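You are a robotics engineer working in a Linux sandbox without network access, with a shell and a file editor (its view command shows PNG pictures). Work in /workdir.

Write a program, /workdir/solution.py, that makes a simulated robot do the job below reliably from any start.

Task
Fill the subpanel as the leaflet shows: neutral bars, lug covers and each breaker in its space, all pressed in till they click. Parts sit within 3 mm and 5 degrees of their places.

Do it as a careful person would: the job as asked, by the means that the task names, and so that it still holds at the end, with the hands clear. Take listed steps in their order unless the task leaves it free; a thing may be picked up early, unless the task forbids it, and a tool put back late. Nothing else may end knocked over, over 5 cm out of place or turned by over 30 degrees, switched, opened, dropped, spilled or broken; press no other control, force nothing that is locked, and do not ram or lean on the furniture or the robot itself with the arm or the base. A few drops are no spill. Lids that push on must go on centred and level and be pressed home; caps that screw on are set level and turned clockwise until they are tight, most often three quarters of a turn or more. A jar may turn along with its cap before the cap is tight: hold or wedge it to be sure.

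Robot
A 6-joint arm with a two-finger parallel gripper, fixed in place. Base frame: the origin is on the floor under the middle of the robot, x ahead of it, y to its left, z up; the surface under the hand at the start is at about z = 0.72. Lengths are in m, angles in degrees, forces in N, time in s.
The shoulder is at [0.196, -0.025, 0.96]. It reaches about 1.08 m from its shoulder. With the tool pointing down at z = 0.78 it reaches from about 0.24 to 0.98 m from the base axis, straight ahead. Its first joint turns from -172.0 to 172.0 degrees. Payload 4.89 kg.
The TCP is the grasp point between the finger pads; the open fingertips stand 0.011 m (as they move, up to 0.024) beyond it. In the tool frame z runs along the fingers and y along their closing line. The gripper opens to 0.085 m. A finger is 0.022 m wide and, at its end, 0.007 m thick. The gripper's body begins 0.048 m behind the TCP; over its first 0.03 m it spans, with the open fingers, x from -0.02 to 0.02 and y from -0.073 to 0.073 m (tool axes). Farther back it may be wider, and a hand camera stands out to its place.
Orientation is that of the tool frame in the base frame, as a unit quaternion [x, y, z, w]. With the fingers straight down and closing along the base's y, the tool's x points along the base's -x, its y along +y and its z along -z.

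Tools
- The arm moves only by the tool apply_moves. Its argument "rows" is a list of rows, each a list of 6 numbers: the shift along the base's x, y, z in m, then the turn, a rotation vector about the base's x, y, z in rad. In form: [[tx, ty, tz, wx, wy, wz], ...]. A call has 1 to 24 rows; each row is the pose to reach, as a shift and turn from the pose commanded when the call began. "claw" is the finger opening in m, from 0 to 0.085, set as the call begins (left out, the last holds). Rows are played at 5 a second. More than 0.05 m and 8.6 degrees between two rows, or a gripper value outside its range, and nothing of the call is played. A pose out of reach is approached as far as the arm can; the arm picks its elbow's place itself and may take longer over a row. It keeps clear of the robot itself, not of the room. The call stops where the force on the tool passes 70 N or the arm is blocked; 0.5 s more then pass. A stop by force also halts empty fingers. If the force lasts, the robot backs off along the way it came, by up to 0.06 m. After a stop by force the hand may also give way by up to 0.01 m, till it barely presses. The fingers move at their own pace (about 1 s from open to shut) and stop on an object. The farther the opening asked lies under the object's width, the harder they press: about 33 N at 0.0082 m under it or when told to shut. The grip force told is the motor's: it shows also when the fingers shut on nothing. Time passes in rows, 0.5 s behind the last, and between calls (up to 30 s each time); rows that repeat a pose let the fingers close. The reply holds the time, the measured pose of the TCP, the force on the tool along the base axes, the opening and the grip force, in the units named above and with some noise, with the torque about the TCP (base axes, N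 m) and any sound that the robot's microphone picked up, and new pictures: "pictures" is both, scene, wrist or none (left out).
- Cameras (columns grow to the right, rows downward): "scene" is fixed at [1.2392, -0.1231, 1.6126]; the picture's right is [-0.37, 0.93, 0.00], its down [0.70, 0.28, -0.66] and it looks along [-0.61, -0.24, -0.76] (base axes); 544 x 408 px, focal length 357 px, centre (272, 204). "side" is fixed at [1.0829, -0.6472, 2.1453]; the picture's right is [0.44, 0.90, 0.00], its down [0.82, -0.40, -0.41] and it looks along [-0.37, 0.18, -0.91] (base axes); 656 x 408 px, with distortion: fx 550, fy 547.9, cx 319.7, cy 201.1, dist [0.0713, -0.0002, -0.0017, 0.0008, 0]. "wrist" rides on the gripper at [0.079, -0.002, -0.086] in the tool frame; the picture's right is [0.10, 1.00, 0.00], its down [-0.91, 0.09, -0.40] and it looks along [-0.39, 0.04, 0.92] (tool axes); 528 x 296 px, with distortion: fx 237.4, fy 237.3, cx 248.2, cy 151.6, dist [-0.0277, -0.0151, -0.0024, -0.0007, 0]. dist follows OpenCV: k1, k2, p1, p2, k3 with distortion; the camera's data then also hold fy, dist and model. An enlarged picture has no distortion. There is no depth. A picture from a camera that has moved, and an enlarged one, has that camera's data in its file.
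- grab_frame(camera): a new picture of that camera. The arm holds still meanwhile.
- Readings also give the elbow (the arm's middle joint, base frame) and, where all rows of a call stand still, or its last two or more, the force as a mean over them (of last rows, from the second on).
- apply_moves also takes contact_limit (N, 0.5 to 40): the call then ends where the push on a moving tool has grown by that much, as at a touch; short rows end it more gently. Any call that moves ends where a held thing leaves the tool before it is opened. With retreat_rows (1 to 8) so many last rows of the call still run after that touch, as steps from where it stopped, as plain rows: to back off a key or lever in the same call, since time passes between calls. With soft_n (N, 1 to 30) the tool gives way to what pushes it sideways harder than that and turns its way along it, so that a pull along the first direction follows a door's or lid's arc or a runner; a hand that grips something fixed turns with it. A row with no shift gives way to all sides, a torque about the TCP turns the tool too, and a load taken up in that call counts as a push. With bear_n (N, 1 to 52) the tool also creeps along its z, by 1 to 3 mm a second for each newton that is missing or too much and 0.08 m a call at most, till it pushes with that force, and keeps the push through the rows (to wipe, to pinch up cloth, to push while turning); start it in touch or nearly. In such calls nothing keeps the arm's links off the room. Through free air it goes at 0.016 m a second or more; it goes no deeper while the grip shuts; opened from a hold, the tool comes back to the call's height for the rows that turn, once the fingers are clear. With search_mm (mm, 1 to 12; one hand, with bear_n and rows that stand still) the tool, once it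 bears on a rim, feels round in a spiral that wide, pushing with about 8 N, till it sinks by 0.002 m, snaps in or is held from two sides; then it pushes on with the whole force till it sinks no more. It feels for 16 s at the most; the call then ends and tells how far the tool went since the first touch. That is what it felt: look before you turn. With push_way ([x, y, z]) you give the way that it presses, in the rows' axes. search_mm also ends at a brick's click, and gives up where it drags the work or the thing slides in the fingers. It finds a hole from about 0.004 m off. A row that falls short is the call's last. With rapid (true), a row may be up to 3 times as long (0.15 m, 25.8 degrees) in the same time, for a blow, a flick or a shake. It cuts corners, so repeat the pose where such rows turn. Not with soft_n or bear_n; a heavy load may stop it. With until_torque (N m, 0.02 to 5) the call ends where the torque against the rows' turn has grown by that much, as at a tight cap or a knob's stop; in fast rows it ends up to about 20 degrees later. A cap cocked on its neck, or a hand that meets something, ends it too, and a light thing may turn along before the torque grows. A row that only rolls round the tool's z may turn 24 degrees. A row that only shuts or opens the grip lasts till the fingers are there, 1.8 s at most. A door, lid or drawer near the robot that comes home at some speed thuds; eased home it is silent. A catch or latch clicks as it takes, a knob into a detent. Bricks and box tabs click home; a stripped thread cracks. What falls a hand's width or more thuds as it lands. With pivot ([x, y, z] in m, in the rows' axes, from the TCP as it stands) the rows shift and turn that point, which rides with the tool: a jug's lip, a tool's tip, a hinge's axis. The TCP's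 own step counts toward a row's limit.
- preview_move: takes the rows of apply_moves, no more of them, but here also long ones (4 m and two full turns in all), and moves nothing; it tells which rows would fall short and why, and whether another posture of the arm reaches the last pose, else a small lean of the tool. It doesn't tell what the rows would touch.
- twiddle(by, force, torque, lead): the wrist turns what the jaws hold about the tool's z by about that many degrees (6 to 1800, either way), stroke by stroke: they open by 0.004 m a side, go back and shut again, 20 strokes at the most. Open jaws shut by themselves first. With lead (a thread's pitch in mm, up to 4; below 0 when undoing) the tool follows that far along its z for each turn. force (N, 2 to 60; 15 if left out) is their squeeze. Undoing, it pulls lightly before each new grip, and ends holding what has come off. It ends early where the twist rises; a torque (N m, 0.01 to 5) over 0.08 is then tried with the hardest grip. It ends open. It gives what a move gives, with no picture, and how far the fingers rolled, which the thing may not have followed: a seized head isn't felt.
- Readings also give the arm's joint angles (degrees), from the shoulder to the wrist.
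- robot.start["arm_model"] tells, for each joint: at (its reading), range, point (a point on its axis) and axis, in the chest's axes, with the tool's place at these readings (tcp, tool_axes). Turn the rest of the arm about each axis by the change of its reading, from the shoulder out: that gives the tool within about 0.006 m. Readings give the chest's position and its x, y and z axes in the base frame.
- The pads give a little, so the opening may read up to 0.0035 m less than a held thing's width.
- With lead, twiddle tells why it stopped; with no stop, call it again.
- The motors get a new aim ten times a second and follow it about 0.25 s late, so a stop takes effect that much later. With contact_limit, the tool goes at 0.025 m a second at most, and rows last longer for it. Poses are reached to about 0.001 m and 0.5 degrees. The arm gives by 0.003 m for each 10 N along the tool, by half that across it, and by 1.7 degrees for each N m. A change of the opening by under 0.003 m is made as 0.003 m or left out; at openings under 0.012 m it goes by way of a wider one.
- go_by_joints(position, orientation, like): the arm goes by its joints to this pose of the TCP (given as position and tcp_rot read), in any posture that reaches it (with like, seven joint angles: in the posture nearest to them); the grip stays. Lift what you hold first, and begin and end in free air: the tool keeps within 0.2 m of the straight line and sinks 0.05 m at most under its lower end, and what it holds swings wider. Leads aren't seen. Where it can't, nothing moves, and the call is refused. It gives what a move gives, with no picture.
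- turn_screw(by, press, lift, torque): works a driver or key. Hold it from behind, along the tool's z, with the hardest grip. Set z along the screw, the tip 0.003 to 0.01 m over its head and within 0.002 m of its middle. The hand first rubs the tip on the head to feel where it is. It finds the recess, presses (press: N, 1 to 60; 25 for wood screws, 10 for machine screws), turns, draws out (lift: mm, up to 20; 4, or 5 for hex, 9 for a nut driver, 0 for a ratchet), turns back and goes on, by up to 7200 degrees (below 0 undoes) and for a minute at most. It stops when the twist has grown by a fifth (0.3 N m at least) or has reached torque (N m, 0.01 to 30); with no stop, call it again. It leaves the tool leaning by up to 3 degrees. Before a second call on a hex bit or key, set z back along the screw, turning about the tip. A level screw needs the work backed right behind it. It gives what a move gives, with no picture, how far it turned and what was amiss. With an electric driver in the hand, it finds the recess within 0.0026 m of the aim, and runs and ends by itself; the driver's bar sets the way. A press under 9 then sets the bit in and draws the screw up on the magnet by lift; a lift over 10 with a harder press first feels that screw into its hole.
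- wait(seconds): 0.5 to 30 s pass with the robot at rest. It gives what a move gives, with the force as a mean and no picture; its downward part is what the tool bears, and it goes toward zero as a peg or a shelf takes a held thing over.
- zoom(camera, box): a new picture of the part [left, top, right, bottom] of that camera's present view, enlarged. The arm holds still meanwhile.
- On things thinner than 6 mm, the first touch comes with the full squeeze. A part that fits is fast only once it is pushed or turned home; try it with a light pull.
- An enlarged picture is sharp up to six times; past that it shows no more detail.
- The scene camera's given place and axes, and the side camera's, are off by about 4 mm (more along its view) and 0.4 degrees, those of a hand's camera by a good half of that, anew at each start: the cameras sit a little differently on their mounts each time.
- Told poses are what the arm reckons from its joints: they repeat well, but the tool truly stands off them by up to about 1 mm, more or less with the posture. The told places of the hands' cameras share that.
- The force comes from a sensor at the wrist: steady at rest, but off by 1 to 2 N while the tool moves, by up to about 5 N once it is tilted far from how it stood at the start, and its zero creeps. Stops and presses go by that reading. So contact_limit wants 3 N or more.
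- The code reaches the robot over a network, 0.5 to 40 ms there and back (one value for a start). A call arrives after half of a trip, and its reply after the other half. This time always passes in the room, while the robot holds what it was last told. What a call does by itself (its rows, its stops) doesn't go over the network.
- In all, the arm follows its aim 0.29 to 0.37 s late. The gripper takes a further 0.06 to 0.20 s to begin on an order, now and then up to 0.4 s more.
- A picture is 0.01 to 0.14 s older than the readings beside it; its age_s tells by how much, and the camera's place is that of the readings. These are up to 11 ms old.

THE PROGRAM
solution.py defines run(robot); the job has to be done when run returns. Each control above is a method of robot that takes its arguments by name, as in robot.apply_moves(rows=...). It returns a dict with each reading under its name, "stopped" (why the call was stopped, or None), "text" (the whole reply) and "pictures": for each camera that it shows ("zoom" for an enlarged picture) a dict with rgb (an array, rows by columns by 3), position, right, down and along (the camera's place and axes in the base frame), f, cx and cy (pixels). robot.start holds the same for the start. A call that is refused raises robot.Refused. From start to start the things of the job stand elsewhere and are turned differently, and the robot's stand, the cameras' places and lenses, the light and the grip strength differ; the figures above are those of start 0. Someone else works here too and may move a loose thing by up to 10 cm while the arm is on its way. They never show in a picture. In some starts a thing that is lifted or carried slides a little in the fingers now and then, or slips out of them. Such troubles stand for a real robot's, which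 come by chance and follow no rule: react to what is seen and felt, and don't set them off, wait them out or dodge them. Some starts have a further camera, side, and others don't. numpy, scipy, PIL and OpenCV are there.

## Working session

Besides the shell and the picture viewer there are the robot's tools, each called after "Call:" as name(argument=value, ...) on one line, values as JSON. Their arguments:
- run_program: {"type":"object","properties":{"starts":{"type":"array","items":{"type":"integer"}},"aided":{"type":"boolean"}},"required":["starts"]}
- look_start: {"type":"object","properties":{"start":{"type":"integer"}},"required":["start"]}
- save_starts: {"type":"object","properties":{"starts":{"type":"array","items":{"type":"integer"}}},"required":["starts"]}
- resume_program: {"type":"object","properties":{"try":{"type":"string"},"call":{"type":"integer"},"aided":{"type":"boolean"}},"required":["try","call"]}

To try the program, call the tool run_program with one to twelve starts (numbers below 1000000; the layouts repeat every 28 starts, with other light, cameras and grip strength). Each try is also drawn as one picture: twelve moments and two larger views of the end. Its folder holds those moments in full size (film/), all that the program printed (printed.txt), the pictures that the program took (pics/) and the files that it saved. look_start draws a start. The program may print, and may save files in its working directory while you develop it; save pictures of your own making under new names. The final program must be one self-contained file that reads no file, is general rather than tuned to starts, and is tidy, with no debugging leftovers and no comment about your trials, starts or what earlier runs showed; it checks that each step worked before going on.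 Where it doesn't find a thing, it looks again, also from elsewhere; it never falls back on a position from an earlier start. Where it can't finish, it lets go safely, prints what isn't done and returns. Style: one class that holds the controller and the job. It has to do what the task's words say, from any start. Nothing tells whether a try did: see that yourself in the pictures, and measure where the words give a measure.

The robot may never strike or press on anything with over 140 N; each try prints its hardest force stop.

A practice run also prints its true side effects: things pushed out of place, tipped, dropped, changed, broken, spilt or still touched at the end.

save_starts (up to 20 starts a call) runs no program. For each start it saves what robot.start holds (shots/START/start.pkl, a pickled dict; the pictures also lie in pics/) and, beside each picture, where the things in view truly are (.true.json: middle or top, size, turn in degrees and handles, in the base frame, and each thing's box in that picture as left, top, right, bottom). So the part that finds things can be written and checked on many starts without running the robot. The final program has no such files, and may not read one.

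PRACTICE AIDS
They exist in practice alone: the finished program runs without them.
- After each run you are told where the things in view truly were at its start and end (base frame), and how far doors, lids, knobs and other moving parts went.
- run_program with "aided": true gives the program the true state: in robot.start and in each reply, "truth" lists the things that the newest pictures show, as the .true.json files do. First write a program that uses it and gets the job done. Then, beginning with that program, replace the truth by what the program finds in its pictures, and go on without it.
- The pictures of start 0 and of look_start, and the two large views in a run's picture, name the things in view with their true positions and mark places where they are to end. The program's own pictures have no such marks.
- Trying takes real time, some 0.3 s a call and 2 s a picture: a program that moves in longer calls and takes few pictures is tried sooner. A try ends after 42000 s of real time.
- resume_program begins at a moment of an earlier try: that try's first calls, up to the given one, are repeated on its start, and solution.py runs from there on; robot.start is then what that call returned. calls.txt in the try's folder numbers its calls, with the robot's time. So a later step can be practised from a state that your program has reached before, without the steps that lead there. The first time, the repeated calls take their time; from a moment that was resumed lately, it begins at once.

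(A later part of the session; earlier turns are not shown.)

```bash
cd /workdir && cat dev/4_parts.py
```

```text
# ---------------------------------------------------------------- colours and parts
# A tint is (red less green, blue less green, brightness) in logarithms, against the panel's grey floor.

TINTS = {"black": ((0.03, -0.01, -0.35), (0.035, 0.035, 0.35)),
         "white": ((0.01, -0.03, 0.68), (0.04, 0.04, 0.28)),
         "yellow": ((0.12, -0.8, 0.3), (0.1, 0.25, 0.4)),
         "orange": ((0.58, -0.45, 0.1), (0.15, 0.18, 0.35)),
         "red": ((0.8, 0.07, -0.05), (0.24, 0.15, 0.35)),
         "blue": ((-0.22, 0.37, 0.0), (0.14, 0.12, 0.35)),
         "green": ((-0.48, -0.47, -0.1), (0.2, 0.2, 0.4))}
SHADED_TINT = ((0.15, -0.14, -0.5), (0.06, 0.07, 0.4))
GROUND_SPREAD = (0.035, 0.05, 0.35)
LEVEL = np.eye(6)[:, [0, 1, 2, 5]]  # the motions that keep a thing level
FLAT = np.eye(6)[:, [0, 1, 5]]  # and those that also keep it at its height


def tints_of(log):
    return log @ np.float32([[1, 0, 1 / 3], [-1, -1, 1 / 3], [0, 1, 1 / 3]])


def median_tint(views, points, others):
    sights = [(view, points[in_sight(view, points, others)]) for view in views]
    return np.median(np.vstack([tints_of(sample(view.log, project(view, seen)))
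                                for view, seen in sights if len(seen)]), 0)


def make_palette(grey, **grounds):
    """The tints of the paints and the grounds in this light, each with its spread."""
    palette = {name: (grey + tint, spread) for name, (tint, spread) in dict(TINTS, shade=SHADED_TINT).items()}
    return palette | {name: (tint, GROUND_SPREAD) for name, tint in grounds.items()}


def paint_shares(log, palette):
    """For each paint, how likely it is that the pixels show it."""
    tints, odds = tints_of(log), {}
    for name, (tint, spread) in palette.items():
        distance = np.square((tints - np.float32(tint)) / np.float32(spread)) @ np.ones(3, np.float32)
        odds[name] = (1 + distance / 8) ** -5.5 / np.float32(np.prod(spread))
    total = sum(odds.values())
    shares = {name: odd / total for name, odd in odds.items()}
    return dict(shares, steel=shares["white"] + 0.55 * shares["black"], brass=1 - shares["white"] - shares["black"],
                red=shares["red"] + 0.5 * shares["orange"], orange=shares["orange"] + 0.5 * shares["red"])


def paint_agreement(shape, pose, views, palette, others):
    """For each paint of a part that is in sight, how well the pictures show it in its place."""
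    telling = (shape.normals @ pose[2, :3] > 0.6) | np.isin(shape.paints, list(TINTS)[2:])
    paints, pixels = [np.zeros(0, str)], [np.zeros((0, 3), np.float32)]
    for view in views:
        chosen = seen_skin(view, shape, pose, others)
        chosen = chosen[telling[chosen]]
        if len(chosen):
            paints.append(shape.paints[chosen])
            pixels.append(sample(view.log, project(view, apply(pose, shape.skin[chosen]))))
    paints, shares = np.concatenate(paints), paint_shares(np.vstack(pixels), palette)
    return {paint: shares[paint][paints == paint].mean() for paint in np.unique(paints)}


def sighting(shape, pose, views, palette, others):
    """Rates the guess that a part lies at a pose: merit ranks guesses, sure and plain grade them."""
    support, count = edge_support(shape, pose, views, others)
    agreement = paint_agreement(shape, pose, views, palette, others)
    main = min((share for paint, share in agreement.items() if paint in shape.main_paints), default=0)
    merit = (support - 0.3) * count * shape.step * (0.3 + main + np.mean([main, *agreement.values()]))
    return Record(shape=shape, pose=pose, merit=merit, support=support, paint=main, count=count, doubted=False,
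                  sure=count > 25 and support > 0.42 and main > 0.25 and support + 0.3 * main > 0.66,
                  plain=support > 0.55 and support + 0.3 * main > 0.8)


def apart(shape, a, b):
    """How far a part's corners move at the most between two poses."""
    return length(apply(a - b, corners(shape.bounds))).max()


def views_of(views, point):
    return [view for view in views
            if in_picture(view, project(view, point), -0.02 * pixels_per_metre(view, point))]


def levelled(shape, pose):
    """The nearest pose with a face of the part level."""
    axis = abs(pose[2, :3]).argmax()
    up = pose[:3, axis] * np.sign(pose[2, axis])
    top = apply(pose, shape.centre) + up * (shape.bounds[axis, 1] - shape.centre[axis])
    return nudged(pose, np.r_[0, 0, 0, spin_of(swing(up, Z))], top)


def twins(shape, pose):
    """The poses in which a part fills about the same room."""
    turns = {"bar": turn(X, [0, 90, 180, 270]),
             "cover": np.vstack([turn(X, [0, 90, 180, 270]), turn(Y, [90, 270])])}.get(shape.kind, turn(Z, [0, 180]))
    return pose @ shift(shape.centre) @ frame(turns) @ shift(-shape.centre)


def draw_in(shape, pose, views, others, blurs, freedom=np.eye(6)):
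    """Moves a rough pose to where the part's edges show best."""
    sizes = np.r_[1.0, 1.0, 1.5, np.array([2, 2, 1]) / length(shape.bounds[:, 1] - shape.centre)]
    for blur in np.array(blurs) * MM:
        spread = freedom @ freedom.T * blur * sizes
        pose = climb(edge_merit(shape, pose, views, blur, others), pose, apply(pose, shape.centre),
                     spread @ spread.T + 1e-12 * np.eye(6), 5)
    return refine(shape, pose, views, (2, 1.5), others, freedom)


def refit(shape, pose, views, palette, others, freedom):
    """The best sighting at a pose, or up to a finger's breadth from it by the first three motions allowed."""
    turning = length(freedom[3:, :3].T) > 0.5
    steps = np.array(list(itertools.product(np.linspace(-1, 1, 11), repeat=3)))
    poses = nudged(pose, steps * np.where(turning, 0.2, 0.009) @ freedom[:, :3].T, apply(pose, shape.centre))
    merits, starts = edge_merit(shape, pose, views, MM, others)(poses) - 0.02 * length(steps), [pose]
    for _ in range(3):
        starts.append(poses[merits.argmax()])
        merits[length(steps - steps[merits.argmax()]) < 0.5] = -1
    found = [sighting(shape, refine(shape, start, views, (2, 1.5, 1, 0.7, 0.7), others, freedom), views, palette, others)
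             for start in starts]
    return max(found, key=lambda each: each.support * min(each.count / max(found[0].count, 1), 1) ** 0.5
               - 5 * apart(shape, each.pose, pose))


def settle(shapes, pose, views, palette, others):
    """The best sighting near a pose, among shapes of one size and the ways round that they may lie."""
    shape, found = shapes[0], []
    for twin in twins(shape, pose):
        free = sighting(shape, refine(shape, twin, views, (3, 2, 1.5, 1, 1), others), views, palette, others)
        level = levelled(shape, free.pose)
        if angle_between(level, free.pose) < 28:
            level = refine(shape, level, views, (3, 2, 1.5, 1), others, LEVEL)
            level = sighting(shape, level, views, palette, others)
            level.merit *= 1.5 if shape.kind == "bar" else 1.15
            found.append(level)
        found.append(free)
    best = max(found, key=lambda each: each.merit)
    return max((sighting(shape, best.pose, views, palette, others) for shape in shapes), key=lambda each: each.merit)


def unexplained_edges(view, known, bodies, density):
    """The smoothed edge field as complex numbers, without the edges of the things that are known."""
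    mask = view.fresh.copy()
    for thing in known:
        strike_edges(mask, view, thing, bodies)
    sigma = 2 * MM * density
    field = cv2.GaussianBlur(edge_field(view.log) * mask[..., None], (0, 0), sigma) * np.float32(1.4 * sigma)
    field = field.view(np.complex64)[..., 0]
    return field / np.maximum(abs(field), 1)


def sweep(views, palette, base, axes, known, bodies):
    """The mean edges, as complex numbers in the base's axes, and paints that the views show in a grid."""
    points = np.stack([plane_grid(base, axes[0], axes[1], z) for z in axes[2]])
    coarse, names = points[2::4, 2::4, 2::4], [*TINTS, "steel"]
    owners = np.ix_(*(np.minimum(np.arange(fine) // 4, few - 1) for fine, few in zip(points.shape[:3], coarse.shape)))
    points = points.reshape(-1, 3)
    edges, paints = np.zeros(len(points), np.complex64), np.zeros((len(points), len(names)), np.float32)
    counts = np.zeros(len(points), np.float32)
    for view in views:
        raised = coarse.reshape(-1, 3) + 8 * MM * Z
        seen = np.flatnonzero(in_sight(view, raised, bodies, -25).reshape(coarse.shape[:3])[owners])
        pixels = project(view, points[seen])
        within = in_picture(view, pixels)
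        if within.any():
            seen, (columns, rows) = seen[within], np.rint(pixels[within]).astype(int).T
            middle = points[seen[::50]].mean(0)
            along = unit(project(view, middle + MM * base[:3, 0]) - project(view, middle)) @ [1, 1j]
            field = unexplained_edges(view, known, bodies, pixels_per_metre(view, middle))
            shares = paint_shares(view.log[::2, ::2], palette)
            edges[seen] += np.conj(field[rows, columns]) * np.complex64(along ** 2)
            paints[seen] += np.dstack([shares[name] for name in names])[rows // 2, columns // 2]
            counts[seen] += 1
    counts = np.maximum(counts, 1.5)
    return edges / counts, dict(zip(names, np.ascontiguousarray(paints.T) / counts))


def height_map(bodies, base, xs, ys):
    """How high the bodies reach over each point of a grid."""
    heights = np.full((len(ys), len(xs)), -1, np.float32)
    hulls = [apply(inverse(base) @ pose, corners(box)) for pose, boxes in bodies for box in boxes]
    for hull in sorted(hulls, key=lambda points: points[:, 2].max()):
        cells = np.rint((hull[:, :2] - [xs[0], ys[0]]) / (xs[1] - xs[0])).astype(np.int32)
        cv2.fillConvexPoly(heights, cv2.convexHull(cells), float(hull[:, 2].max()))
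    return heights


def guesses(shapes, views, palette, base, region, known, bodies, barred):
    """Rough poses at which parts of these shapes may rest in a region, the likeliest first."""
    cell = np.array([3, 3, 5]) * MM
    axes = [np.arange(low - 0.06, high + 0.06, step) for (low, high), step in zip(region, cell)]
    axes.append(np.arange(-0.04, 0.165, cell[2]))
    edges, paints = sweep(views, palette, base, axes, known, bodies[1:])
    heights, window = height_map(bodies, base, *axes[:2]), np.ones((17, 17))
    lowest, highest = np.maximum(cv2.erode(heights, window), -0.016), cv2.dilate(heights, window)
    highest[:20] = highest[-20:] = highest[:, :20] = highest[:, -20:] = -1
    highest[height_map(barred, base, *axes[:2]) > 0] = -1
    highest = np.minimum(highest, 0.012 if barred else 0.07)
    strides, zs, found = np.array([1, len(axes[0]), heights.size]), axes[2][:, None, None], []
    for shape, rest in itertools.product(shapes, (np.eye(3), turn(X, 90), turn(Y, 90), turn(X, 180))):
        above = shape.centre + 10 * rest[2]
        half = abs(rest[2]) @ (shape.bounds[:, 1] - shape.centre)
        top = shape.centre + half * rest[2]
        lines = np.flatnonzero((abs(shape.ways @ rest[2]) < 0.1) & ~hidden(shape.edges, above, shape.boxes)
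                               & ((shape.edges - shape.centre) @ rest[2] > 0.2 * half))
        spots = np.flatnonzero((shape.normals @ rest[2] > 0.9) & np.isin(shape.paints, shape.main_paints))
        lines, spots = lines[::1 + len(lines) // 70], spots[::1 + len(spots) // 30]
        hues = {paint: shape.skin[spots][shape.paints[spots] == paint] - top for paint in set(shape.paints[spots])}
        resting = (zs - 2 * half > lowest - 4 * MM) & (zs - 2 * half < highest + 4 * MM) & (zs - half > heights - 5 * MM)
        cells = np.flatnonzero(resting)
        cells = cells[sum(paints[paint][cells] for paint in shape.main_paints) > 0.25]
        uneven = (highest - lowest).ravel()[cells % heights.size] > 8 * MM
        best, turns = np.zeros(len(cells)), np.zeros((len(cells), 3, 3))
        for yaw, lean in itertools.product(range(0, 360, 9), (0, -14, 14)):
            rotation, some = turn(Z, yaw) @ turn(Y, lean) @ rest, np.flatnonzero(uneven | (lean == 0))

            def cells_at(points):
                return cells[some, None] + np.rint(points @ rotation.T / cell).astype(int) @ strides

            share = sum(paints[paint][cells_at(points)].sum(1) for paint, points in hues.items()) / len(spots)
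            some, share = some[share > 0.35], share[share > 0.35]
            ways = np.complex64(-(shape.ways[lines] @ rotation.T @ [1, -1j, 0]) ** 2)
            merit = share * (edges[cells_at(shape.edges[lines] - top)] @ ways).real / len(lines)
            better = merit > best[some]
            best[some[better]], turns[some[better]] = merit[better], rotation
        places = np.column_stack([axis[i] for axis, i in zip(axes, np.unravel_index(cells, resting.shape)[::-1])])
        for _ in range(8):
            if best.max(initial=0) > 0.1:
                index = best.argmax()
                pose = base @ frame(turns[index], places[index]) @ shift(-top)
                found.append(Record(shape=shape, pose=pose, merit=best[index]))
                best[length((places - places[index])[:, :2]) < 0.025] = 0
    return sorted(found, key=lambda guess: -guess.merit)


def alike(shape, shapes):
    """The shape and the others of its size."""
    return [shape] + [other for other in shapes if other is not shape and np.allclose(other.bounds, shape.bounds)]


def overlap(thing, bodies):
    """The share of a thing's core that lies inside the bodies."""
    core = apply(thing.pose, thing.shape.skin - 2.5 * MM * thing.shape.normals)
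    within = np.zeros(len(core), bool)
    for pose, boxes in bodies:
        within |= inside(apply(inverse(pose), core), boxes)
    return within.mean()


def rests(thing, bodies):
    """Whether the bodies touch a thing so that it would stay where it is."""
    points, centre = apply(thing.pose, thing.shape.edges), apply(thing.pose, thing.shape.centre)
    touching = np.zeros(len(points), bool)
    for pose, boxes in bodies:
        touching |= inside(apply(inverse(pose), points), boxes + [-4 * MM, 4 * MM])
    if not touching.any() or points[touching, 2].min() > centre[2]:
        return False
    hull = cv2.convexHull(np.float32((points[touching] - centre)[:, :2] / MM))
    return cv2.pointPolygonTest(hull, (0, 0), True) > -12


def find_parts(rough, shapes, views, palette, bodies):
    """The parts that the pictures bear out among rough guesses."""
    def taken(things):
        return [(thing.pose, thing.shape.bounds[None] if thing.shape.kind == "cover" else thing.shape.boxes)
                for thing in things]

    plain, doubtful = [], []
    for guess in rough:
        others, shape = bodies + taken(plain), guess.shape
        near = views_of(views, apply(guess.pose, shape.centre))
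        if not near or overlap(guess, taken(plain)) > 0.2:
            continue
        level = angle_between(guess.pose, levelled(shape, guess.pose)) < 1
        for freedom in (LEVEL, np.eye(6)) if level else (np.eye(6),):
            first = sighting(shape, draw_in(shape, guess.pose, near, others, (3, 1.5), freedom), near, palette, others)
            if first.support > 0.3 and overlap(first, others) < 0.45:
                found = settle(alike(shape, shapes), first.pose, near, palette, others)
                if found.sure and overlap(found, others) < 0.1:
                    (plain if found.plain else doubtful).append(found)
                    if found.plain:
                        break
    parts = []
    for found in sorted(plain + doubtful, key=lambda each: -each.merit):
        if overlap(found, taken(parts)) < 0.1:
            parts.append(found)
    return [part for part in parts if rests(part, bodies + taken(other for other in parts if other is not part))]


def read_spaces(sheet):
    """The colours of the spaces in the leaflet's drawing from above, given a square-on picture of it."""
    bright = sheet.mean(2)
    level = (np.percentile(bright, 15) + np.percentile(bright, 80)) / 2
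    dark = cv2.morphologyEx(np.uint8(bright < level), cv2.MORPH_OPEN, np.ones((7, 7)))
    outlines = cv2.findContours(dark, cv2.RETR_EXTERNAL, cv2.CHAIN_APPROX_SIMPLE)[0]
    for outline in sorted(outlines, key=cv2.contourArea, reverse=True)[:3]:
        left, top, wide, high = cv2.boundingRect(outline)
        if abs(wide / high - 210.4 / 128.2) > 0.12 or cv2.contourArea(outline) < 0.9 * wide * high:
            continue

        def tint_at(xs, ys):
            spots = plane_grid(np.eye(4), xs, ys)[..., :2] * wide / 420.8 + [left + wide / 2, top + high / 2]
            return np.median(tints_of(sample(sheet, spots)).reshape(-1, 3), 0)

        tints = np.array([tint_at((space - 6.5) * PITCH + np.arange(-6, 7, 2), np.r_[-16:-11, 4:16] * 1.0)
                          for space in range(SPACES)]) - tint_at(np.arange(-30.0, 25, 5), np.arange(65.0, 110, 5))
        names = [name for name in POLES if name != "white"]
        hues, known = tints[:, :2] @ [1, 1j], np.array([complex(*TINTS[name][0][:2]) for name in names])
        matches = max(((hues[:, None] * np.exp(1j * (cast - np.angle(known)))).real
                       for cast in np.radians(np.arange(-25, 26))), key=lambda match: match.max(1).sum())
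        return [names[match.argmax()] if abs(hue) > 0.2 else "white" if tint[2] > 0.1 else None
                for match, hue, tint in zip(matches, hues, tints)]
    return [None]


def seats_for(colours):
    """The kinds and places of all parts in the order of the work, or None if the colours make no sense."""
    seats, space = [("bar", place) for place in HOLDERS] + [("cover", place) for place in LUGS], 0
    while space < SPACES:
        kind = colours[space]
        if kind is None or colours[space:space + POLES[kind]] != [kind] * POLES[kind]:
            return None
        seats.append((kind, ((space + (POLES[kind] - SPACES) / 2) * PITCH, 0, PAN_TOP)))
        space += POLES[kind]
    return seats
```

```bash
cd /workdir && cat dev/5_arm.py dev/6_grips.py
```

```text
# ---------------------------------------------------------------- arm, hand and room

DOWN = np.diag([-1.0, 1.0, -1.0])
OPEN = 85 * MM
TABLE = np.array([[-600, 600], [-208, 368]]) * MM
BOARD = board_design()
POST = np.array([-0.18, -0.1])  # on the robot's stand, from the first joint's axis
LEAFLET = frame(turn(X, 60), [0, 175.5 * MM, 65 * MM])  # roughly, in the panel's frame
SHEET = make_shape("leaflet", 1)
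LEAFLET_STAND = np.array([[[-216, 216], [166, 350], [-15, 66]], [[-213, 213], [260, 340], [60, 200]]]) * MM


def make_arm(start):
    """The lengths of the arm's links, from the model that the robot tells."""
    model = start["arm_model"]
    point, axis = np.array(model["point"]), np.array(model["axis"])

    def apart(a, b):
        return length(np.cross(point[b] - point[a], axis[a]))

    return Record(origin=start["chest position"] + point[0], upper=apart(1, 3), fore=apart(3, 4),
                  aside=(point[5] - point[0]) @ axis[1], wrist=abs((point[6] - point[5]) @ axis[5]),
                  hand=(model["tcp"] - point[5]) @ axis[6])


def posture(arm, poses):
    """For tool poses: the joint angles, whether they are well within range, and balls round the links."""
    hub = poses[:, :3, 3] - arm.hand * poses[:, :3, 2] - arm.origin
    radius = np.maximum(length(hub[:, :2]), 2 * arm.aside)
    pan = np.arctan2(hub[:, 1], hub[:, 0]) - np.arcsin(arm.aside / radius)
    plane = turn(Z, np.degrees(pan))
    out, left = plane[:, :, 0], plane[:, :, 1]
    local = np.swapaxes(plane, 1, 2) @ poses[:, :3, :3] @ DOWN
    pitch, lean = np.arctan2(local[:, 0, 2], local[:, 2, 2]), np.arcsin(np.clip(local[:, 1, 2], -1, 1))
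    roll = np.arctan2(-local[:, 1, 0], local[:, 1, 1])
    neck = np.cos(pitch)[:, None] * out - np.sin(pitch)[:, None] * Z
    wrist = hub - arm.wrist * neck - arm.aside * left
    bend = np.arccos(np.clip((length(wrist) ** 2 - arm.upper ** 2 - arm.fore ** 2) / (2 * arm.upper * arm.fore), -1, 1))
    lift = (np.arctan2(np.sum(wrist * out, 1), wrist[:, 2])
            - np.arctan2(arm.fore * np.sin(bend), arm.upper + arm.fore * np.cos(bend)))
    elbow = arm.upper * (np.sin(lift)[:, None] * out + np.cos(lift)[:, None] * Z)
    angles = np.degrees(np.column_stack([pan, lift, bend, lift + bend - pitch, lean + np.pi / 2, roll]))
    easy = ((angles > [-120, -30, 13, 20, 28, -171]) & (angles < [160, 85, 145, 178, 143, 171])).all(1)
    forearm = unit(wrist - elbow)
    balls = [(share * elbow + 0.138 * left, 0.047) for share in np.linspace(0.45, 0.9, 10)]
    balls += [(0.965 * elbow + aside * left, 0.082) for aside in (0.106, 0.131, 0.156)]
    balls += [(elbow + 0.03 * forearm, 0.07), (elbow, 0.066), (elbow + 0.04 * left, 0.066)]
    balls += [(elbow + share * (wrist - elbow), 0.046 if share < 0.85 else 0.055) for share in np.arange(0.2, 1.01, 0.1)]
    balls += [(wrist + aside * left, 0.048) for aside in (-0.02, 0.045, 0.09, arm.aside)]
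    balls += [(hub - back * neck, 0.048) for back in (0.05, 0.12)]
    balls += [(hub + ahead * poses[:, :3, 2], 0.046) for ahead in (-0.02, 0.02, 0.06)]
    centres, radii = np.stack([ball for ball, _ in balls], 1), np.array([radius for _, radius in balls])
    easy &= (length(centres[..., :2] - POST) - radii).min(1) > 0.095
    return angles, easy, centres + arm.origin, radii


def fingertip(opening):
    """How far the fingertips stand beyond the TCP at an opening."""
    return (np.sqrt(57.15 ** 2 - (opening / MM / 2 - 5.5) ** 2) - 32.95) * MM


def hand_boxes(camera, opening, closing=None):
    """Boxes round the hand in the tool frame, the two pads first, as it goes from one opening to another."""
    closing = opening if closing is None else closing
    inner, face = closing / MM / 2, opening / MM / 2
    tip, drawn = fingertip(closing) / MM, fingertip(opening) / MM
    fingers = [((-11, 11), (inner, face + 7.3), (drawn - 37.5, tip)),
               ((-8, 8), (inner + 4, face + 14), (drawn - 20, tip - 8)),
               ((-9, 9), (inner + 4, face + 20), (drawn - 36, tip - 19)),
               ((-19.5, 19.5), (inner - 2, face + 31), (-48, tip - 37))]
    boxes = [(x, sorted(side * np.array(y)), z) for x, y, z in fingers for side in (-1, 1)]
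    x, y, z = camera / MM
    boxes += [((-14, 14), (-58, 58), (-50, -34)), ((-20, 20), (-73, 73), (-100, -48)),
              ((-32, 32), (-32, 32), (-160, -72)), ((-54, 42), (-20, 20), (-160, -80)),
              ((-20, 20), (-47, 47), (-160, -90)), ((30, x), (-12, 12), (z - 32, z - 4)),
              ((x - 16, x + 26), (y - 17, y + 17), (z - 32, z + 6))]
    return np.array(boxes) * MM


def make_solids(bodies):
    """The boxes of bodies, given as pairs of a pose and boxes, in one table for the collision tests."""
    return Record(centres=np.vstack([apply(pose, boxes.mean(2)) for pose, boxes in bodies]),
                  halves=np.vstack([np.diff(boxes)[..., 0] / 2 for _, boxes in bodies]),
                  axes=np.vstack([np.tile(pose[:3, :3], (len(boxes), 1, 1)) for pose, boxes in bodies]))


def offsets_in(solids, points):
    """Where points lie in each solid's own axes, from its middle."""
    axes = np.hstack(solids.axes)
    origin = np.einsum("ki,kij->kj", solids.centres, solids.axes)
    return (points @ axes).reshape(points.shape[:-1] + origin.shape) - origin


def nearby(solids, points, reach):
    """Those solids that come within reach of the points' bounding box."""
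    extent = np.einsum("kij,kj->ki", abs(solids.axes), solids.halves) + reach
    points = points.reshape(-1, 3)
    keep = ((solids.centres + extent > points.min(0)) & (solids.centres - extent < points.max(0))).all(1)
    keep[0] = True
    return Record(centres=solids.centres[keep], halves=solids.halves[keep], axes=solids.axes[keep])


def ball_gaps(centres, radii, solids):
    solids = nearby(solids, centres, radii.max() + 0.03)
    beyond = np.maximum(abs(offsets_in(solids, centres)) - solids.halves, 0)
    return (length(beyond).min(2) - radii).min(1)


def box_gaps(poses, boxes, solids, enough=0.03):
    """For each pose, the least gap between the boxes that it carries and the solids."""
    if len(poses) > 200:
        return np.concatenate([box_gaps(poses[i:i + 200], boxes, solids, enough) for i in range(0, len(poses), 200)])
    gaps = np.full(len(poses), enough)
    if not len(poses):
        return gaps
    halves, centres = np.diff(boxes)[..., 0] / 2, apply(poses, boxes.mean(2))
    solids = nearby(solids, centres, length(halves).max() + enough)
    offsets = offsets_in(solids, centres)
    close = length(np.maximum(abs(offsets) - solids.halves, 0)) - length(halves)[:, None] < enough
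    n, m, k = np.nonzero(close)
    own = np.swapaxes(poses[n, :3, :3], 1, 2) @ solids.axes[k]
    axes = np.concatenate([np.broadcast_to(np.eye(3), own.shape), own] + [np.cross(own, e) for e in np.eye(3)], 1)
    sizes = length(axes)
    apart = (abs(axes @ offsets[n, m, k, :, None]) - abs(axes) @ solids.halves[k, :, None]
             - abs(axes @ np.swapaxes(own, 1, 2)) @ halves[m, :, None])[..., 0]
    np.minimum.at(gaps, n, np.where(sizes > 0.01, apart / np.maximum(sizes, 0.01), -1).max(1))
    return gaps


def load_gaps(poses, load, solids):
    return np.min([box_gaps(poses @ pose, boxes, solids) for pose, boxes in load], 0)


def between(a, b, stride):
    """Poses on the straight way from a, which is left out, to b."""
    step = motion(a, b)
    count = 1 + int(max(length(step[:3]) / stride, angle_between(a, b) / 4))
    return nudged(a, np.outer(np.arange(1, count + 1) / count, step), a[:3, 3])


def glide(arm, a, b):
    """Poses on the straight way from a, which is left out, to b, with the wrist's joints turning evenly."""
    pan, lift, bend, nod, lean, roll = posture(arm, np.stack([a, b]))[0].T
    ends = np.column_stack([pan, lift + bend - nod, 90 - lean, -roll])
    count = 1 + int(max(length(motion(a, b)[:3]) / 0.02, abs(ends[1] - ends[0]).sum() / 4))
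    about_z, about_y, about_x, rolled = map(turn, (Z, Y, X, Z), np.linspace(*ends, count + 1)[1:].T)
    return frame(about_z @ about_y @ about_x @ rolled @ DOWN, np.linspace(a[:3, 3], b[:3, 3], count + 1)[1:])


# ---------------------------------------------------------------- grips

UPS = np.vstack([np.eye(3), -np.eye(3)])  # the axes of a part that may point up as it rests
CRUISE = 78 * MM  # over the board: higher than the loose parts


def turns_needed(kind):
    """For each way up, how often a part has to be set down before it can go into its seat."""
    return np.array([1, 2, 0, 1, 2, 2] if kind == "bar" else [1, 1, 0, 1, 1, 2])


def way_up(pose):
    return (UPS @ pose[2, :3]).argmax()


def lean_cost(downwardness, most=92):
    """What it costs to lean the tool, given the cosine of its lean."""
    lean = np.degrees(np.arccos(np.clip(downwardness, -1, 1)))
    return np.where(lean < most, (lean / 18) ** 2, np.inf)


def all_corners(boxes):
    return np.vstack([corners(box) for box in boxes])


def handles(shape):
    """The pairs of opposite faces that the pads can take, each as a box and the axis across it."""
    if shape.kind in POLES:
        body, head = shape.boxes[:2]
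        return [(head, 1), (body, 1), (np.array([head[0], head[1], (0, head[2, 1])]), 0)]
    return [(shape.bounds, axis) for axis in ((1, 2) if shape.kind == "bar" else (0, 1))]


def make_grips(shape, camera):
    """A table of the ways to hold a part.

    holds are tool poses in the part's frame; those of a family differ in place alone. The costs are
    those of resting the part on the table with each way up, and of pressing it into its seat.
    """
    rows, families = [], itertools.count()
    for box, axis in handles(shape):
        across, width = np.eye(3)[axis], box[axis, 1] - box[axis, 0]
        tip, hand = fingertip(width), hand_boxes(camera, width + 4 * MM, width + 3 * MM)
        hand[:2, 2, 1] = tip
        spots, face = (np.array(list(itertools.product(*(
            spaced(low, high, 1 if side == axis else max(step, (high - low) / most))
            for side, (low, high) in enumerate(box))))) for step, most in ((1.5 * MM, 7), (0.5 * MM, 40)))
        upright = np.column_stack([np.cross(across, [-Z, -Z, X][axis]), across, [-Z, -Z, X][axis]])
        for angle, roll in itertools.product(range(0, 360, 15), (0, 180)):
            rotation, family = turn(across, angle) @ upright @ turn(Z, roll), next(families)
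            holds = frame(rotation, spots + (6 * MM - tip) * rotation[:, 2])
            local = apply(inverse(holds), face)
            under = (abs(local[..., 0]) < 11 * MM) & (abs(local[..., 2] - tip + 18 * MM) < 18 * MM)
            area = under.mean(1) * np.prod(np.diff(box)) / width / MM ** 2
            lever = length(under @ face / under.sum(1)[:, None] - shape.centre) / MM
            cost = 1200 / area + 0.15 * lever
            floor = (apply(holds, all_corners(hand)) @ UPS.T).min(1) - (corners(shape.bounds) @ UPS.T).min(0)
            resting = cost[:, None] + lean_cost(-UPS @ rotation[:, 2]) + 2 * np.maximum(4 - floor / MM, 0)
            resting[(floor < 2 * MM) | (UPS @ across != 0) | (UPS @ Z < 0)] = np.inf
            seating = cost + 0.2 * lever + 2 * lean_cost(-rotation[2, 2], 32) + np.maximum(8 - floor[:, 2] / MM, 0)
            seating[(floor[:, 2] < 6.5 * MM) | (shape.kind in POLES)] = np.inf
            good = (area > 55) & (box_gaps(holds, hand, make_solids([(np.eye(4), shape.boxes)]), 2 * MM) > 1.4 * MM)
            rows += [(holds[i], width, family, resting[i], seating[i]) for i in np.flatnonzero(good)]
    if shape.kind in POLES:
        # The tips stand just over the shoulders, on which they press, and aside from the last neighbour.
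        width, shoulder = np.ptp(shape.boxes[1, 1]), shape.boxes[1, 2, 0]
        for roll, aside in itertools.product((180, 0), (1.5, 4, 0.5)):
            hold = frame(turn(Z, roll) @ DOWN, [aside * MM, 0, shoulder + 1.5 * MM + fingertip(width)])
            rows.append((hold, width, next(families), np.full(6, np.inf), abs(aside - 1.5) + (180 - roll) / 30))
    return Record(**dict(zip(("holds", "widths", "families", "resting", "seating"), map(np.array, zip(*rows)))))


def fingertip_holds():
    """Poses of the shut hand with its tips at the origin, leaning all ways, and what their lean costs."""
    leans = np.array([(0, 0)] + list(itertools.product((15, 30, 45), range(0, 360, 30))))
    turns = spin(np.radians(leans[:, :1]) * (turn(Z, leans[:, 1]) @ X))[:, None] @ turn(Z, np.arange(0, 360, 45)) @ DOWN
    holds = frame(turns.reshape(-1, 3, 3)) @ shift(-fingertip(0) * Z)
    overhang = abs(holds[:, 2, :2]) @ [11 * MM, 7 * MM]
    return shift(np.outer(overhang, Z)) @ holds, lean_cost(-holds[:, 2, 2])


def seat_poses(seat):
    """The ways round in which a part fits its seat."""
    return seat.pose @ frame(turn(Z, np.arange(0, 360, {"bar": 180, "cover": 90}.get(seat.shape.kind, 360))))


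def resting_poses(shape, up, spot):
    """Poses of a part that rests on a spot with that way up, turned all ways."""
    middle = spot + Z * (abs(UPS[up]) @ (shape.bounds[:, 1] - shape.centre))
    return frame(turn(Z, np.arange(0, 360, 15)) @ swing(UPS[up], Z), middle) @ shift(-shape.centre)
```

```bash
cd /workdir && cat dev/7_job.py
```

```text
# ---------------------------------------------------------------- the job

ROOMY = 20 * MM  # a gap that leaves no doubt
MOST_TRIES = 18  # steps for one seat


class Job:
    """The controller and the job. A step that does not work raises RuntimeError and is tried anew."""

    def __init__(self, robot):
        self.robot, self.reading = robot, robot.start
        self.arm, self.aim, self.least_gap = make_arm(robot.start), self.tool, 4 * MM
        self.cameras = {name: make_view(picture) for name, picture in robot.start["pictures"].items()}
        self.mounts = {name: np.eye(4) for name in self.cameras}
        self.bracket = inverse(self.tool) @ self.cameras["wrist"].pose
        self.panel, self.scale, self.shapes, self.grips = None, 0.97, {}, {}
        self.leaflet, self.grey, self.palette = None, None, None
        self.seats, self.parts, self.held, self.caught = [], [], None, False
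        self.astray = None  # a place in the panel's frame where things are not as they were seen

    # ---- state

    @property
    def tool(self):
        return frame(Rotation.from_quat(self.reading["tcp_rot"]).as_matrix(), self.reading["position"])

    @property
    def force(self):
        return np.array(self.reading.get("mean force") or self.reading["force"])

    def shape(self, kind):
        if (kind, self.scale) not in self.shapes:
            self.shapes[kind, self.scale] = make_shape(kind, self.scale)
        return self.shapes[kind, self.scale]

    def hand(self, opening=None, closing=None):
        opening = min(self.reading["width"], OPEN) if opening is None else opening
        return hand_boxes(self.bracket[:3, 3], opening, closing)

    def furniture(self):
        floor = -BOARD_THICKNESS * self.scale * MM
        ground = np.vstack([[[*TABLE, (floor - 0.05, floor)]], BOARD * self.scale * MM])
        sheet, doubt = (self.panel @ LEAFLET, 15 * MM) if self.leaflet is None else (self.leaflet, 0)
        return [(self.panel, ground), (sheet @ inverse(LEAFLET), LEAFLET_STAND), (sheet, SHEET.boxes[:1] + [-doubt, doubt])]

    def things(self):
        """The parts that lie loose and those that are in their seats."""
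        return [part for part in self.parts if part is not self.held] + [seat for seat in self.seats if seat.filled]

    def bodies(self, but=None):
        return (self.furniture() + [(self.panel, self.shape("panel").boxes)]
                + [(thing.pose, thing.shape.boxes) for thing in self.things() if thing is not but])

    def no_go(self, but=None):
        """What the arm keeps clear of on its ways: the bodies, and the layer in which a part may have been moved."""
        return make_solids(self.bodies(but) + [(self.panel, np.array([[*TABLE, (0, CRUISE - 0.02)]]))])

    # ---- moving

    def command(self, rows, **options):
        """Plays rows; raises if they ended early for any other reason than a touch that was asked for."""
        rows = np.asarray(rows, float)
        self.reading = self.robot.apply_moves(rows=rows.tolist(), **options)
        text, stopped = self.reading["text"], self.reading["stopped"] or ""
        self.listen(text)
        touched, short = "as much as was asked" in stopped, "out of reach" in text
        if touched:
            way = unit(rows[-1, :3])
            self.aim = shift(way * (way @ motion(self.aim, self.tool)[:3])) @ self.aim
        elif stopped or short or "bear_n" in options:
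            self.aim = self.tool
        else:
            self.aim = nudged(self.aim, rows[-1], self.aim[:3, 3])
        if "leant on something" in text:
            self.least_gap = min(self.least_gap + 3 * MM, 13 * MM)
            raise RuntimeError("the arm touched something")
        if short or (stopped and not touched):
            raise RuntimeError(stopped or "a pose was out of reach")
        return touched

    def listen(self, text):
        """Notes the sounds of the catches; a pop near a filled seat may mean that its part has come loose."""
        for sound in re.findall(r"snap|click|pop", " ".join(re.findall(r"heard.*", text))):
            self.caught = sound != "pop"
            for seat in self.seats:
                seat.clicked &= self.caught or length(motion(self.tool, seat.pose)[:2]) > 0.04

    def follow(self, poses, **options):
        """Goes through poses, which lie a row apart at the most; tells whether a touch ended the way."""
        for first in range(0, len(poses), 21):
            rows = motion(self.aim, poses[first:first + 21])
            if self.command(np.vstack([rows, rows[-1]]), **options):
                return True
            self.aim = nudged(self.aim, 0.3 * motion(self.aim, self.tool), self.aim[:3, 3])
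        return False

    def slide(self, goal, stride=0.015, **options):
        return self.follow(between(self.aim, goal, stride), **options)

    def set_claw(self, opening):
        self.command(np.zeros((3, 6)), claw=float(np.clip(opening, 0, OPEN)))

    def arm_gaps(self, poses, solids):
        """For each tool pose, how far the arm stays from the solids; below zero where it cannot go."""
        _, easy, balls, radii = posture(self.arm, poses)
        gaps = np.full(len(poses), -1.0)
        for first in range(0, easy.sum(), 200):
            some = np.flatnonzero(easy)[first:first + 200]
            gaps[some] = ball_gaps(balls[some], radii, solids) - self.least_gap
        return gaps

    def arm_costs(self, poses, solids):
        """For each tool pose, how awkward the arm's posture is."""
        gaps, angles = self.arm_gaps(poses, solids), posture(self.arm, poses)[0]
        strain = np.square((angles[:, 2:] - [80, 105, 88, 0]) / [65, 75, 55, 200]).sum(1)
        return np.where(gaps > 0, strain + 15 * np.maximum(1 - gaps / ROOMY, 0) ** 2, np.inf)

    def load(self):
        """The hand and what it holds, as bodies in the tool frame."""
        return [(np.eye(4), self.hand())] + ([(self.held.grip, self.held.shape.boxes)] if self.held else [])

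    def detours(self, start, goal, solids):
        """Lists of poses by way of which the hand may get from one pose to another, the lowest first."""
        ends = np.stack([start, goal])
        places, rolls = apply(inverse(self.panel), ends[:, :3, 3]), posture(self.arm, ends)[0][:, 5]
        yield []
        for rise, bow in itertools.product((0, 0.02, 0.04, 0.07, 0.1, 0.14, 0.2), (None, 0.0, 0.06, -0.06)):
            height = ends[:, 2, 3].max() + rise
            keys = [shift((height - pose[2, 3]) * Z) @ pose for pose in ends]
            if bow is not None:
                ahead = apply(self.panel, [[x, bow, height - self.panel[2, 3]] for x in places[:, 0]])
                pans = posture(self.arm, frame(DOWN, ahead))[0][:, 0]
                keys[1:1] = frame(turn(Z, pans - np.clip(rolls, -150, 150)) @ DOWN, ahead)
            pulls = [shift(np.outer(np.arange(0, 0.13, 0.01), unit((self.arm.origin - key[:3, 3]) * [1, 1, 0]))) @ key
                     for key in keys]
            yield [pulled[np.minimum(self.arm_gaps(pulled, solids), ROOMY).argmax()] for pulled in pulls]

    def route(self, start, goal, load, solids):
        """A way from one pose to another that keeps clear of everything, the more so far from its ends, or None."""
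        ends = np.stack([start, goal])
        arm_room, load_room = self.arm_gaps(ends, solids), load_gaps(ends, load, solids)
        for room in (ROOMY, ROOMY / 2):
            for keys in self.detours(start, goal, solids):
                path = np.concatenate([glide(self.arm, a, b) for a, b in zip([start] + keys, keys + [goal])])
                from_ends = length(path[:, None, :3, 3] - ends[:, :3, 3])
                leeway = 0.15 * np.maximum(from_ends - 0.05, 0) - 3 * MM
                leaving = (from_ends[:, 0] < 0.03) & (angle_between(path, start) < 6)
                fits = self.arm_gaps(path, solids) >= np.clip((np.maximum(arm_room, 0) + leeway).min(1), 0, 0.8 * room)
                if (fits | leaving).all() and (
                        load_gaps(path, load, solids) >= np.minimum((load_room + leeway).min(1), room)).all():
                    return path
        return None

    def travel(self, goal):
        path = self.route(self.tool, goal, self.load(), self.no_go())
        if path is None:
            raise RuntimeError("there is no clear way")
        self.follow(np.concatenate([path[:-2][:1], path[:-2][1::2], path[-2:]]))

    # ---- looking

    def zoom(self, camera, box):
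        picture = self.robot.zoom(camera=camera, box=[int(round(edge)) for edge in box])["pictures"]["zoom"]
        view = make_view(picture, camera)
        view.pose = view.pose @ self.mounts[camera]
        view.blinds = [(self.tool, self.hand()[:-2] + [-MM, MM])]
        if camera != "wrist":
            _, _, balls, radii = posture(self.arm, self.tool[None])
            view.blinds.append((np.eye(4), balls[0, :, :, None] + radii[:, None, None] * [-1, 1]))
        return view

    def pictures(self, camera, points, grain=None):
        """Enlarged pictures that cover the points: one, or as many as give pixels of about that size."""
        whole = self.cameras[camera]
        if camera == "wrist":
            whole.pose = self.tool @ self.bracket
        pixels = np.clip(project(whole, points), 0, whole.extent)
        low, high = pixels.min(0), pixels.max(0)
        counts = np.ones(2, int)
        if grain is not None:
            tile = whole.extent * grain * pixels_per_metre(whole, points.mean(0))
            counts = np.maximum(np.ceil((high - low) / tile - 0.2).astype(int), 1)
        size = whole.extent * np.clip(((high - low) / whole.extent / (0.95 * counts + 0.05)).max(), 1 / 6, 1)
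        starts = [np.linspace(a, b - s, n) if n > 1 else [(a + b - s) / 2] for a, b, s, n in zip(low, high, size, counts)]
        starts = np.clip(list(itertools.product(*starts)), 0, whole.extent - size)
        return [self.zoom(camera, np.r_[start, start + size]) for start in starts]

    def face(self, target, way, distance, headings=()):
        """Brings the hand's camera to look at a point from about that way and distance.

        headings are directions, to one of which the camera's side of the hand should turn.
        """
        side = unit(np.cross(way, X + 0.1 * Y))
        aside = np.array([(0, 0)] + list(itertools.product((7, 14, 22, 32), range(0, 360, 45))))
        ways = spin(np.radians(aside[:, :1]) * (turn(way, aside[:, 1]) @ side)) @ way
        sight = unit(self.bracket[:3, 2] + 0.7 * Z)
        rolls = turn(sight, np.arange(0, 360, 15.0))
        turns = np.stack([swing(DOWN @ sight, -each) @ DOWN @ rolls for each in ways])
        ranges = np.array([1, 0.85, 0.7, 1.2, 1.5])[:, None, None]
        eyes = target + distance * ranges[..., None] * ways[:, None]
        poses = frame(turns, eyes - turns @ self.bracket[:3, 3])
        costs = (aside[:, :1] + 40 * abs(np.log(ranges)) + 20 * (1 + poses[..., 2, 2])).ravel()
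        poses = poses.reshape(-1, 4, 4)
        angles, easy, _, _ = posture(self.arm, poses)
        costs += 0.04 * abs(angles[:, 5] - posture(self.arm, self.tool[None])[0][0, 5])
        if len(headings):
            costs += 25 * (1 - (poses[:, :3, 0] @ np.transpose(headings)).max(1))
        poses, solids = poses[easy][np.argsort(costs[easy])], self.no_go()
        for first in range(0, len(poses), 100):
            some = poses[first:first + 100]
            clear = (self.arm_gaps(some, solids) > ROOMY) & (load_gaps(some, self.load(), solids) > 0.028)
            for pose in some[clear][:3]:
                if self.route(self.tool, pose, self.load(), solids) is not None:
                    return self.travel(pose)
        raise RuntimeError("there is no place to look from")

    def look_over(self, middle, half, slope, distance, grain=None):
        """Pictures of a box in the panel's frame, seen from above with that slope."""
        way = self.panel[:3, :3] @ unit(np.r_[slope, 1.0])
        short = self.panel[:3, int(half[1] < half[0])]
        self.face(apply(self.panel, middle), way, distance, () if half[0] == half[1] else (short, -short))
        return self.pictures("wrist", apply(self.panel, middle + corners(np.outer(half, [-1, 1]))), grain)

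    # ---- finding the panel

    def sight_panel(self):
        """Finds the panel roughly with the fixed cameras, or else with all and the hand raised; tells if it did."""
        shape, names = self.shape("panel"), [name for name in self.cameras if name != "wrist"]
        for _ in range(3):
            found = []
            for name in names:
                view = self.zoom(name, np.r_[0, 0, self.cameras[name].extent])
                eye, ahead = view.pose[:3, 3], view.pose[:3, 2]
                _, pose = find_panel(view, shape, eye + ahead * (BOARD_HEIGHT - eye[2]) / ahead[2], 0.4)
                view, = self.pictures(name, apply(pose, 1.25 * corners(shape.bounds)))
                found.append(find_panel(view, shape, pose[:3, 3], 0.08))
            merit, self.panel = max(found, key=lambda match: match[0])
            if merit > 0.08:
                return True
            names = list(self.cameras)
            with contextlib.suppress(RuntimeError):
                self.slide(shift(0.08 * Z) @ self.tool)
        return False

    def measure_panel(self):
        """Fits the panel's pose and size, and the hand camera's error, to views from all sides."""
        views, sights = [], []
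        for x, slope, distance, heading in ((0, (0, 0.1), 0.36, Y), (-0.1, (0.35, 0), 0.23, X),
                                            (0.1, (-0.2, 0), 0.3, X), (0, (0, -0.25), 0.28, -Y),
                                            (0.1, (-0.35, 0), 0.23, -X), (-0.1, (0.2, 0), 0.3, -X)):
            shape, axes = self.shape("panel"), self.panel[:3, :3]
            self.face(apply(self.panel, x * X), axes @ unit(np.r_[slope, 1.0]), distance, [axes @ heading])
            if not views:
                view, = self.pictures("wrist", apply(self.panel, 1.15 * corners(shape.bounds)))
                (_, self.panel), self.scale = max(
                    ((find_panel(view, make_shape("panel", scale), self.panel[:3, 3], 0.08), scale)
                     for scale in (0.88, 0.92, 0.96, 1.0, 1.04)), key=lambda match: match[0][0])
            shape, pose = self.shape("panel"), self.panel
            stop = self.pictures("wrist", apply(pose, corners(shape.bounds)), 0.8 * MM)
            for blur in (8 * MM, 4 * MM, 2 * MM):
                pose = climb(edge_merit(shape, pose, stop, blur, most=400), pose, pose[:3, 3],
                             blur * np.array([1.2, 1.2, 2, 0, 0, 3]), 6)
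            sights.append((stop[0].pose[:3, 3], refine(shape, pose, stop, (3, 2, 2, 1, 1))))
            views += stop
        rays = np.vstack([np.column_stack([np.eye(3), eye - pose[:3, 3]]) for eye, pose in sights])
        *place, growth = np.linalg.lstsq(rays, np.hstack([eye for eye, _ in sights]), rcond=None)[0]
        along = unit(sum(pose[:3, 0] for _, pose in sights) * [1, 1, 0])
        pose, scale, mount = adjust(frame(swing(X, along), place), self.scale * growth, views,
                                    np.repeat((5, 4, 3, 2, 1), 4), self.mounts["wrist"])
        if edge_support(make_shape("panel", scale), pose, views)[0] < 0.4:
            raise RuntimeError("the panel does not fit its pictures")
        self.panel, self.scale = pose, scale
        self.panel, self.scale, self.mounts["wrist"] = adjust(pose, scale, views, (2, 2, 1.5, 1, 1, 1), mount,
                                                              self.feel_panel())
        shape = self.shape("panel")
        floor = shape.skin[(shape.paints == "steel") & (shape.skin[:, 2] < 5 * MM) & (shape.normals[:, 2] > 0)]
        self.grey = median_tint(views, apply(self.panel, floor), self.bodies())

    def feel_panel(self):
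        """The height of the panel, from a light touch on the floor of its row of spaces."""
        depth = PAN_TOP * self.scale * MM + fingertip(0)
        touch = self.panel @ frame(turn(Z, -90) @ DOWN, [0, -12 * MM, depth])
        self.set_claw(0)
        self.travel(shift(0.09 * Z) @ touch)
        self.slide(shift(10 * MM * Z) @ touch, contact_limit=5)
        if not self.slide(shift(-10 * MM * Z) @ touch, MM, contact_limit=3.5):
            raise RuntimeError("the panel is not where it was seen")
        height = self.tool[2, 3] - depth
        self.slide(shift(0.1 * Z) @ touch)
        self.set_claw(OPEN)
        return height
```

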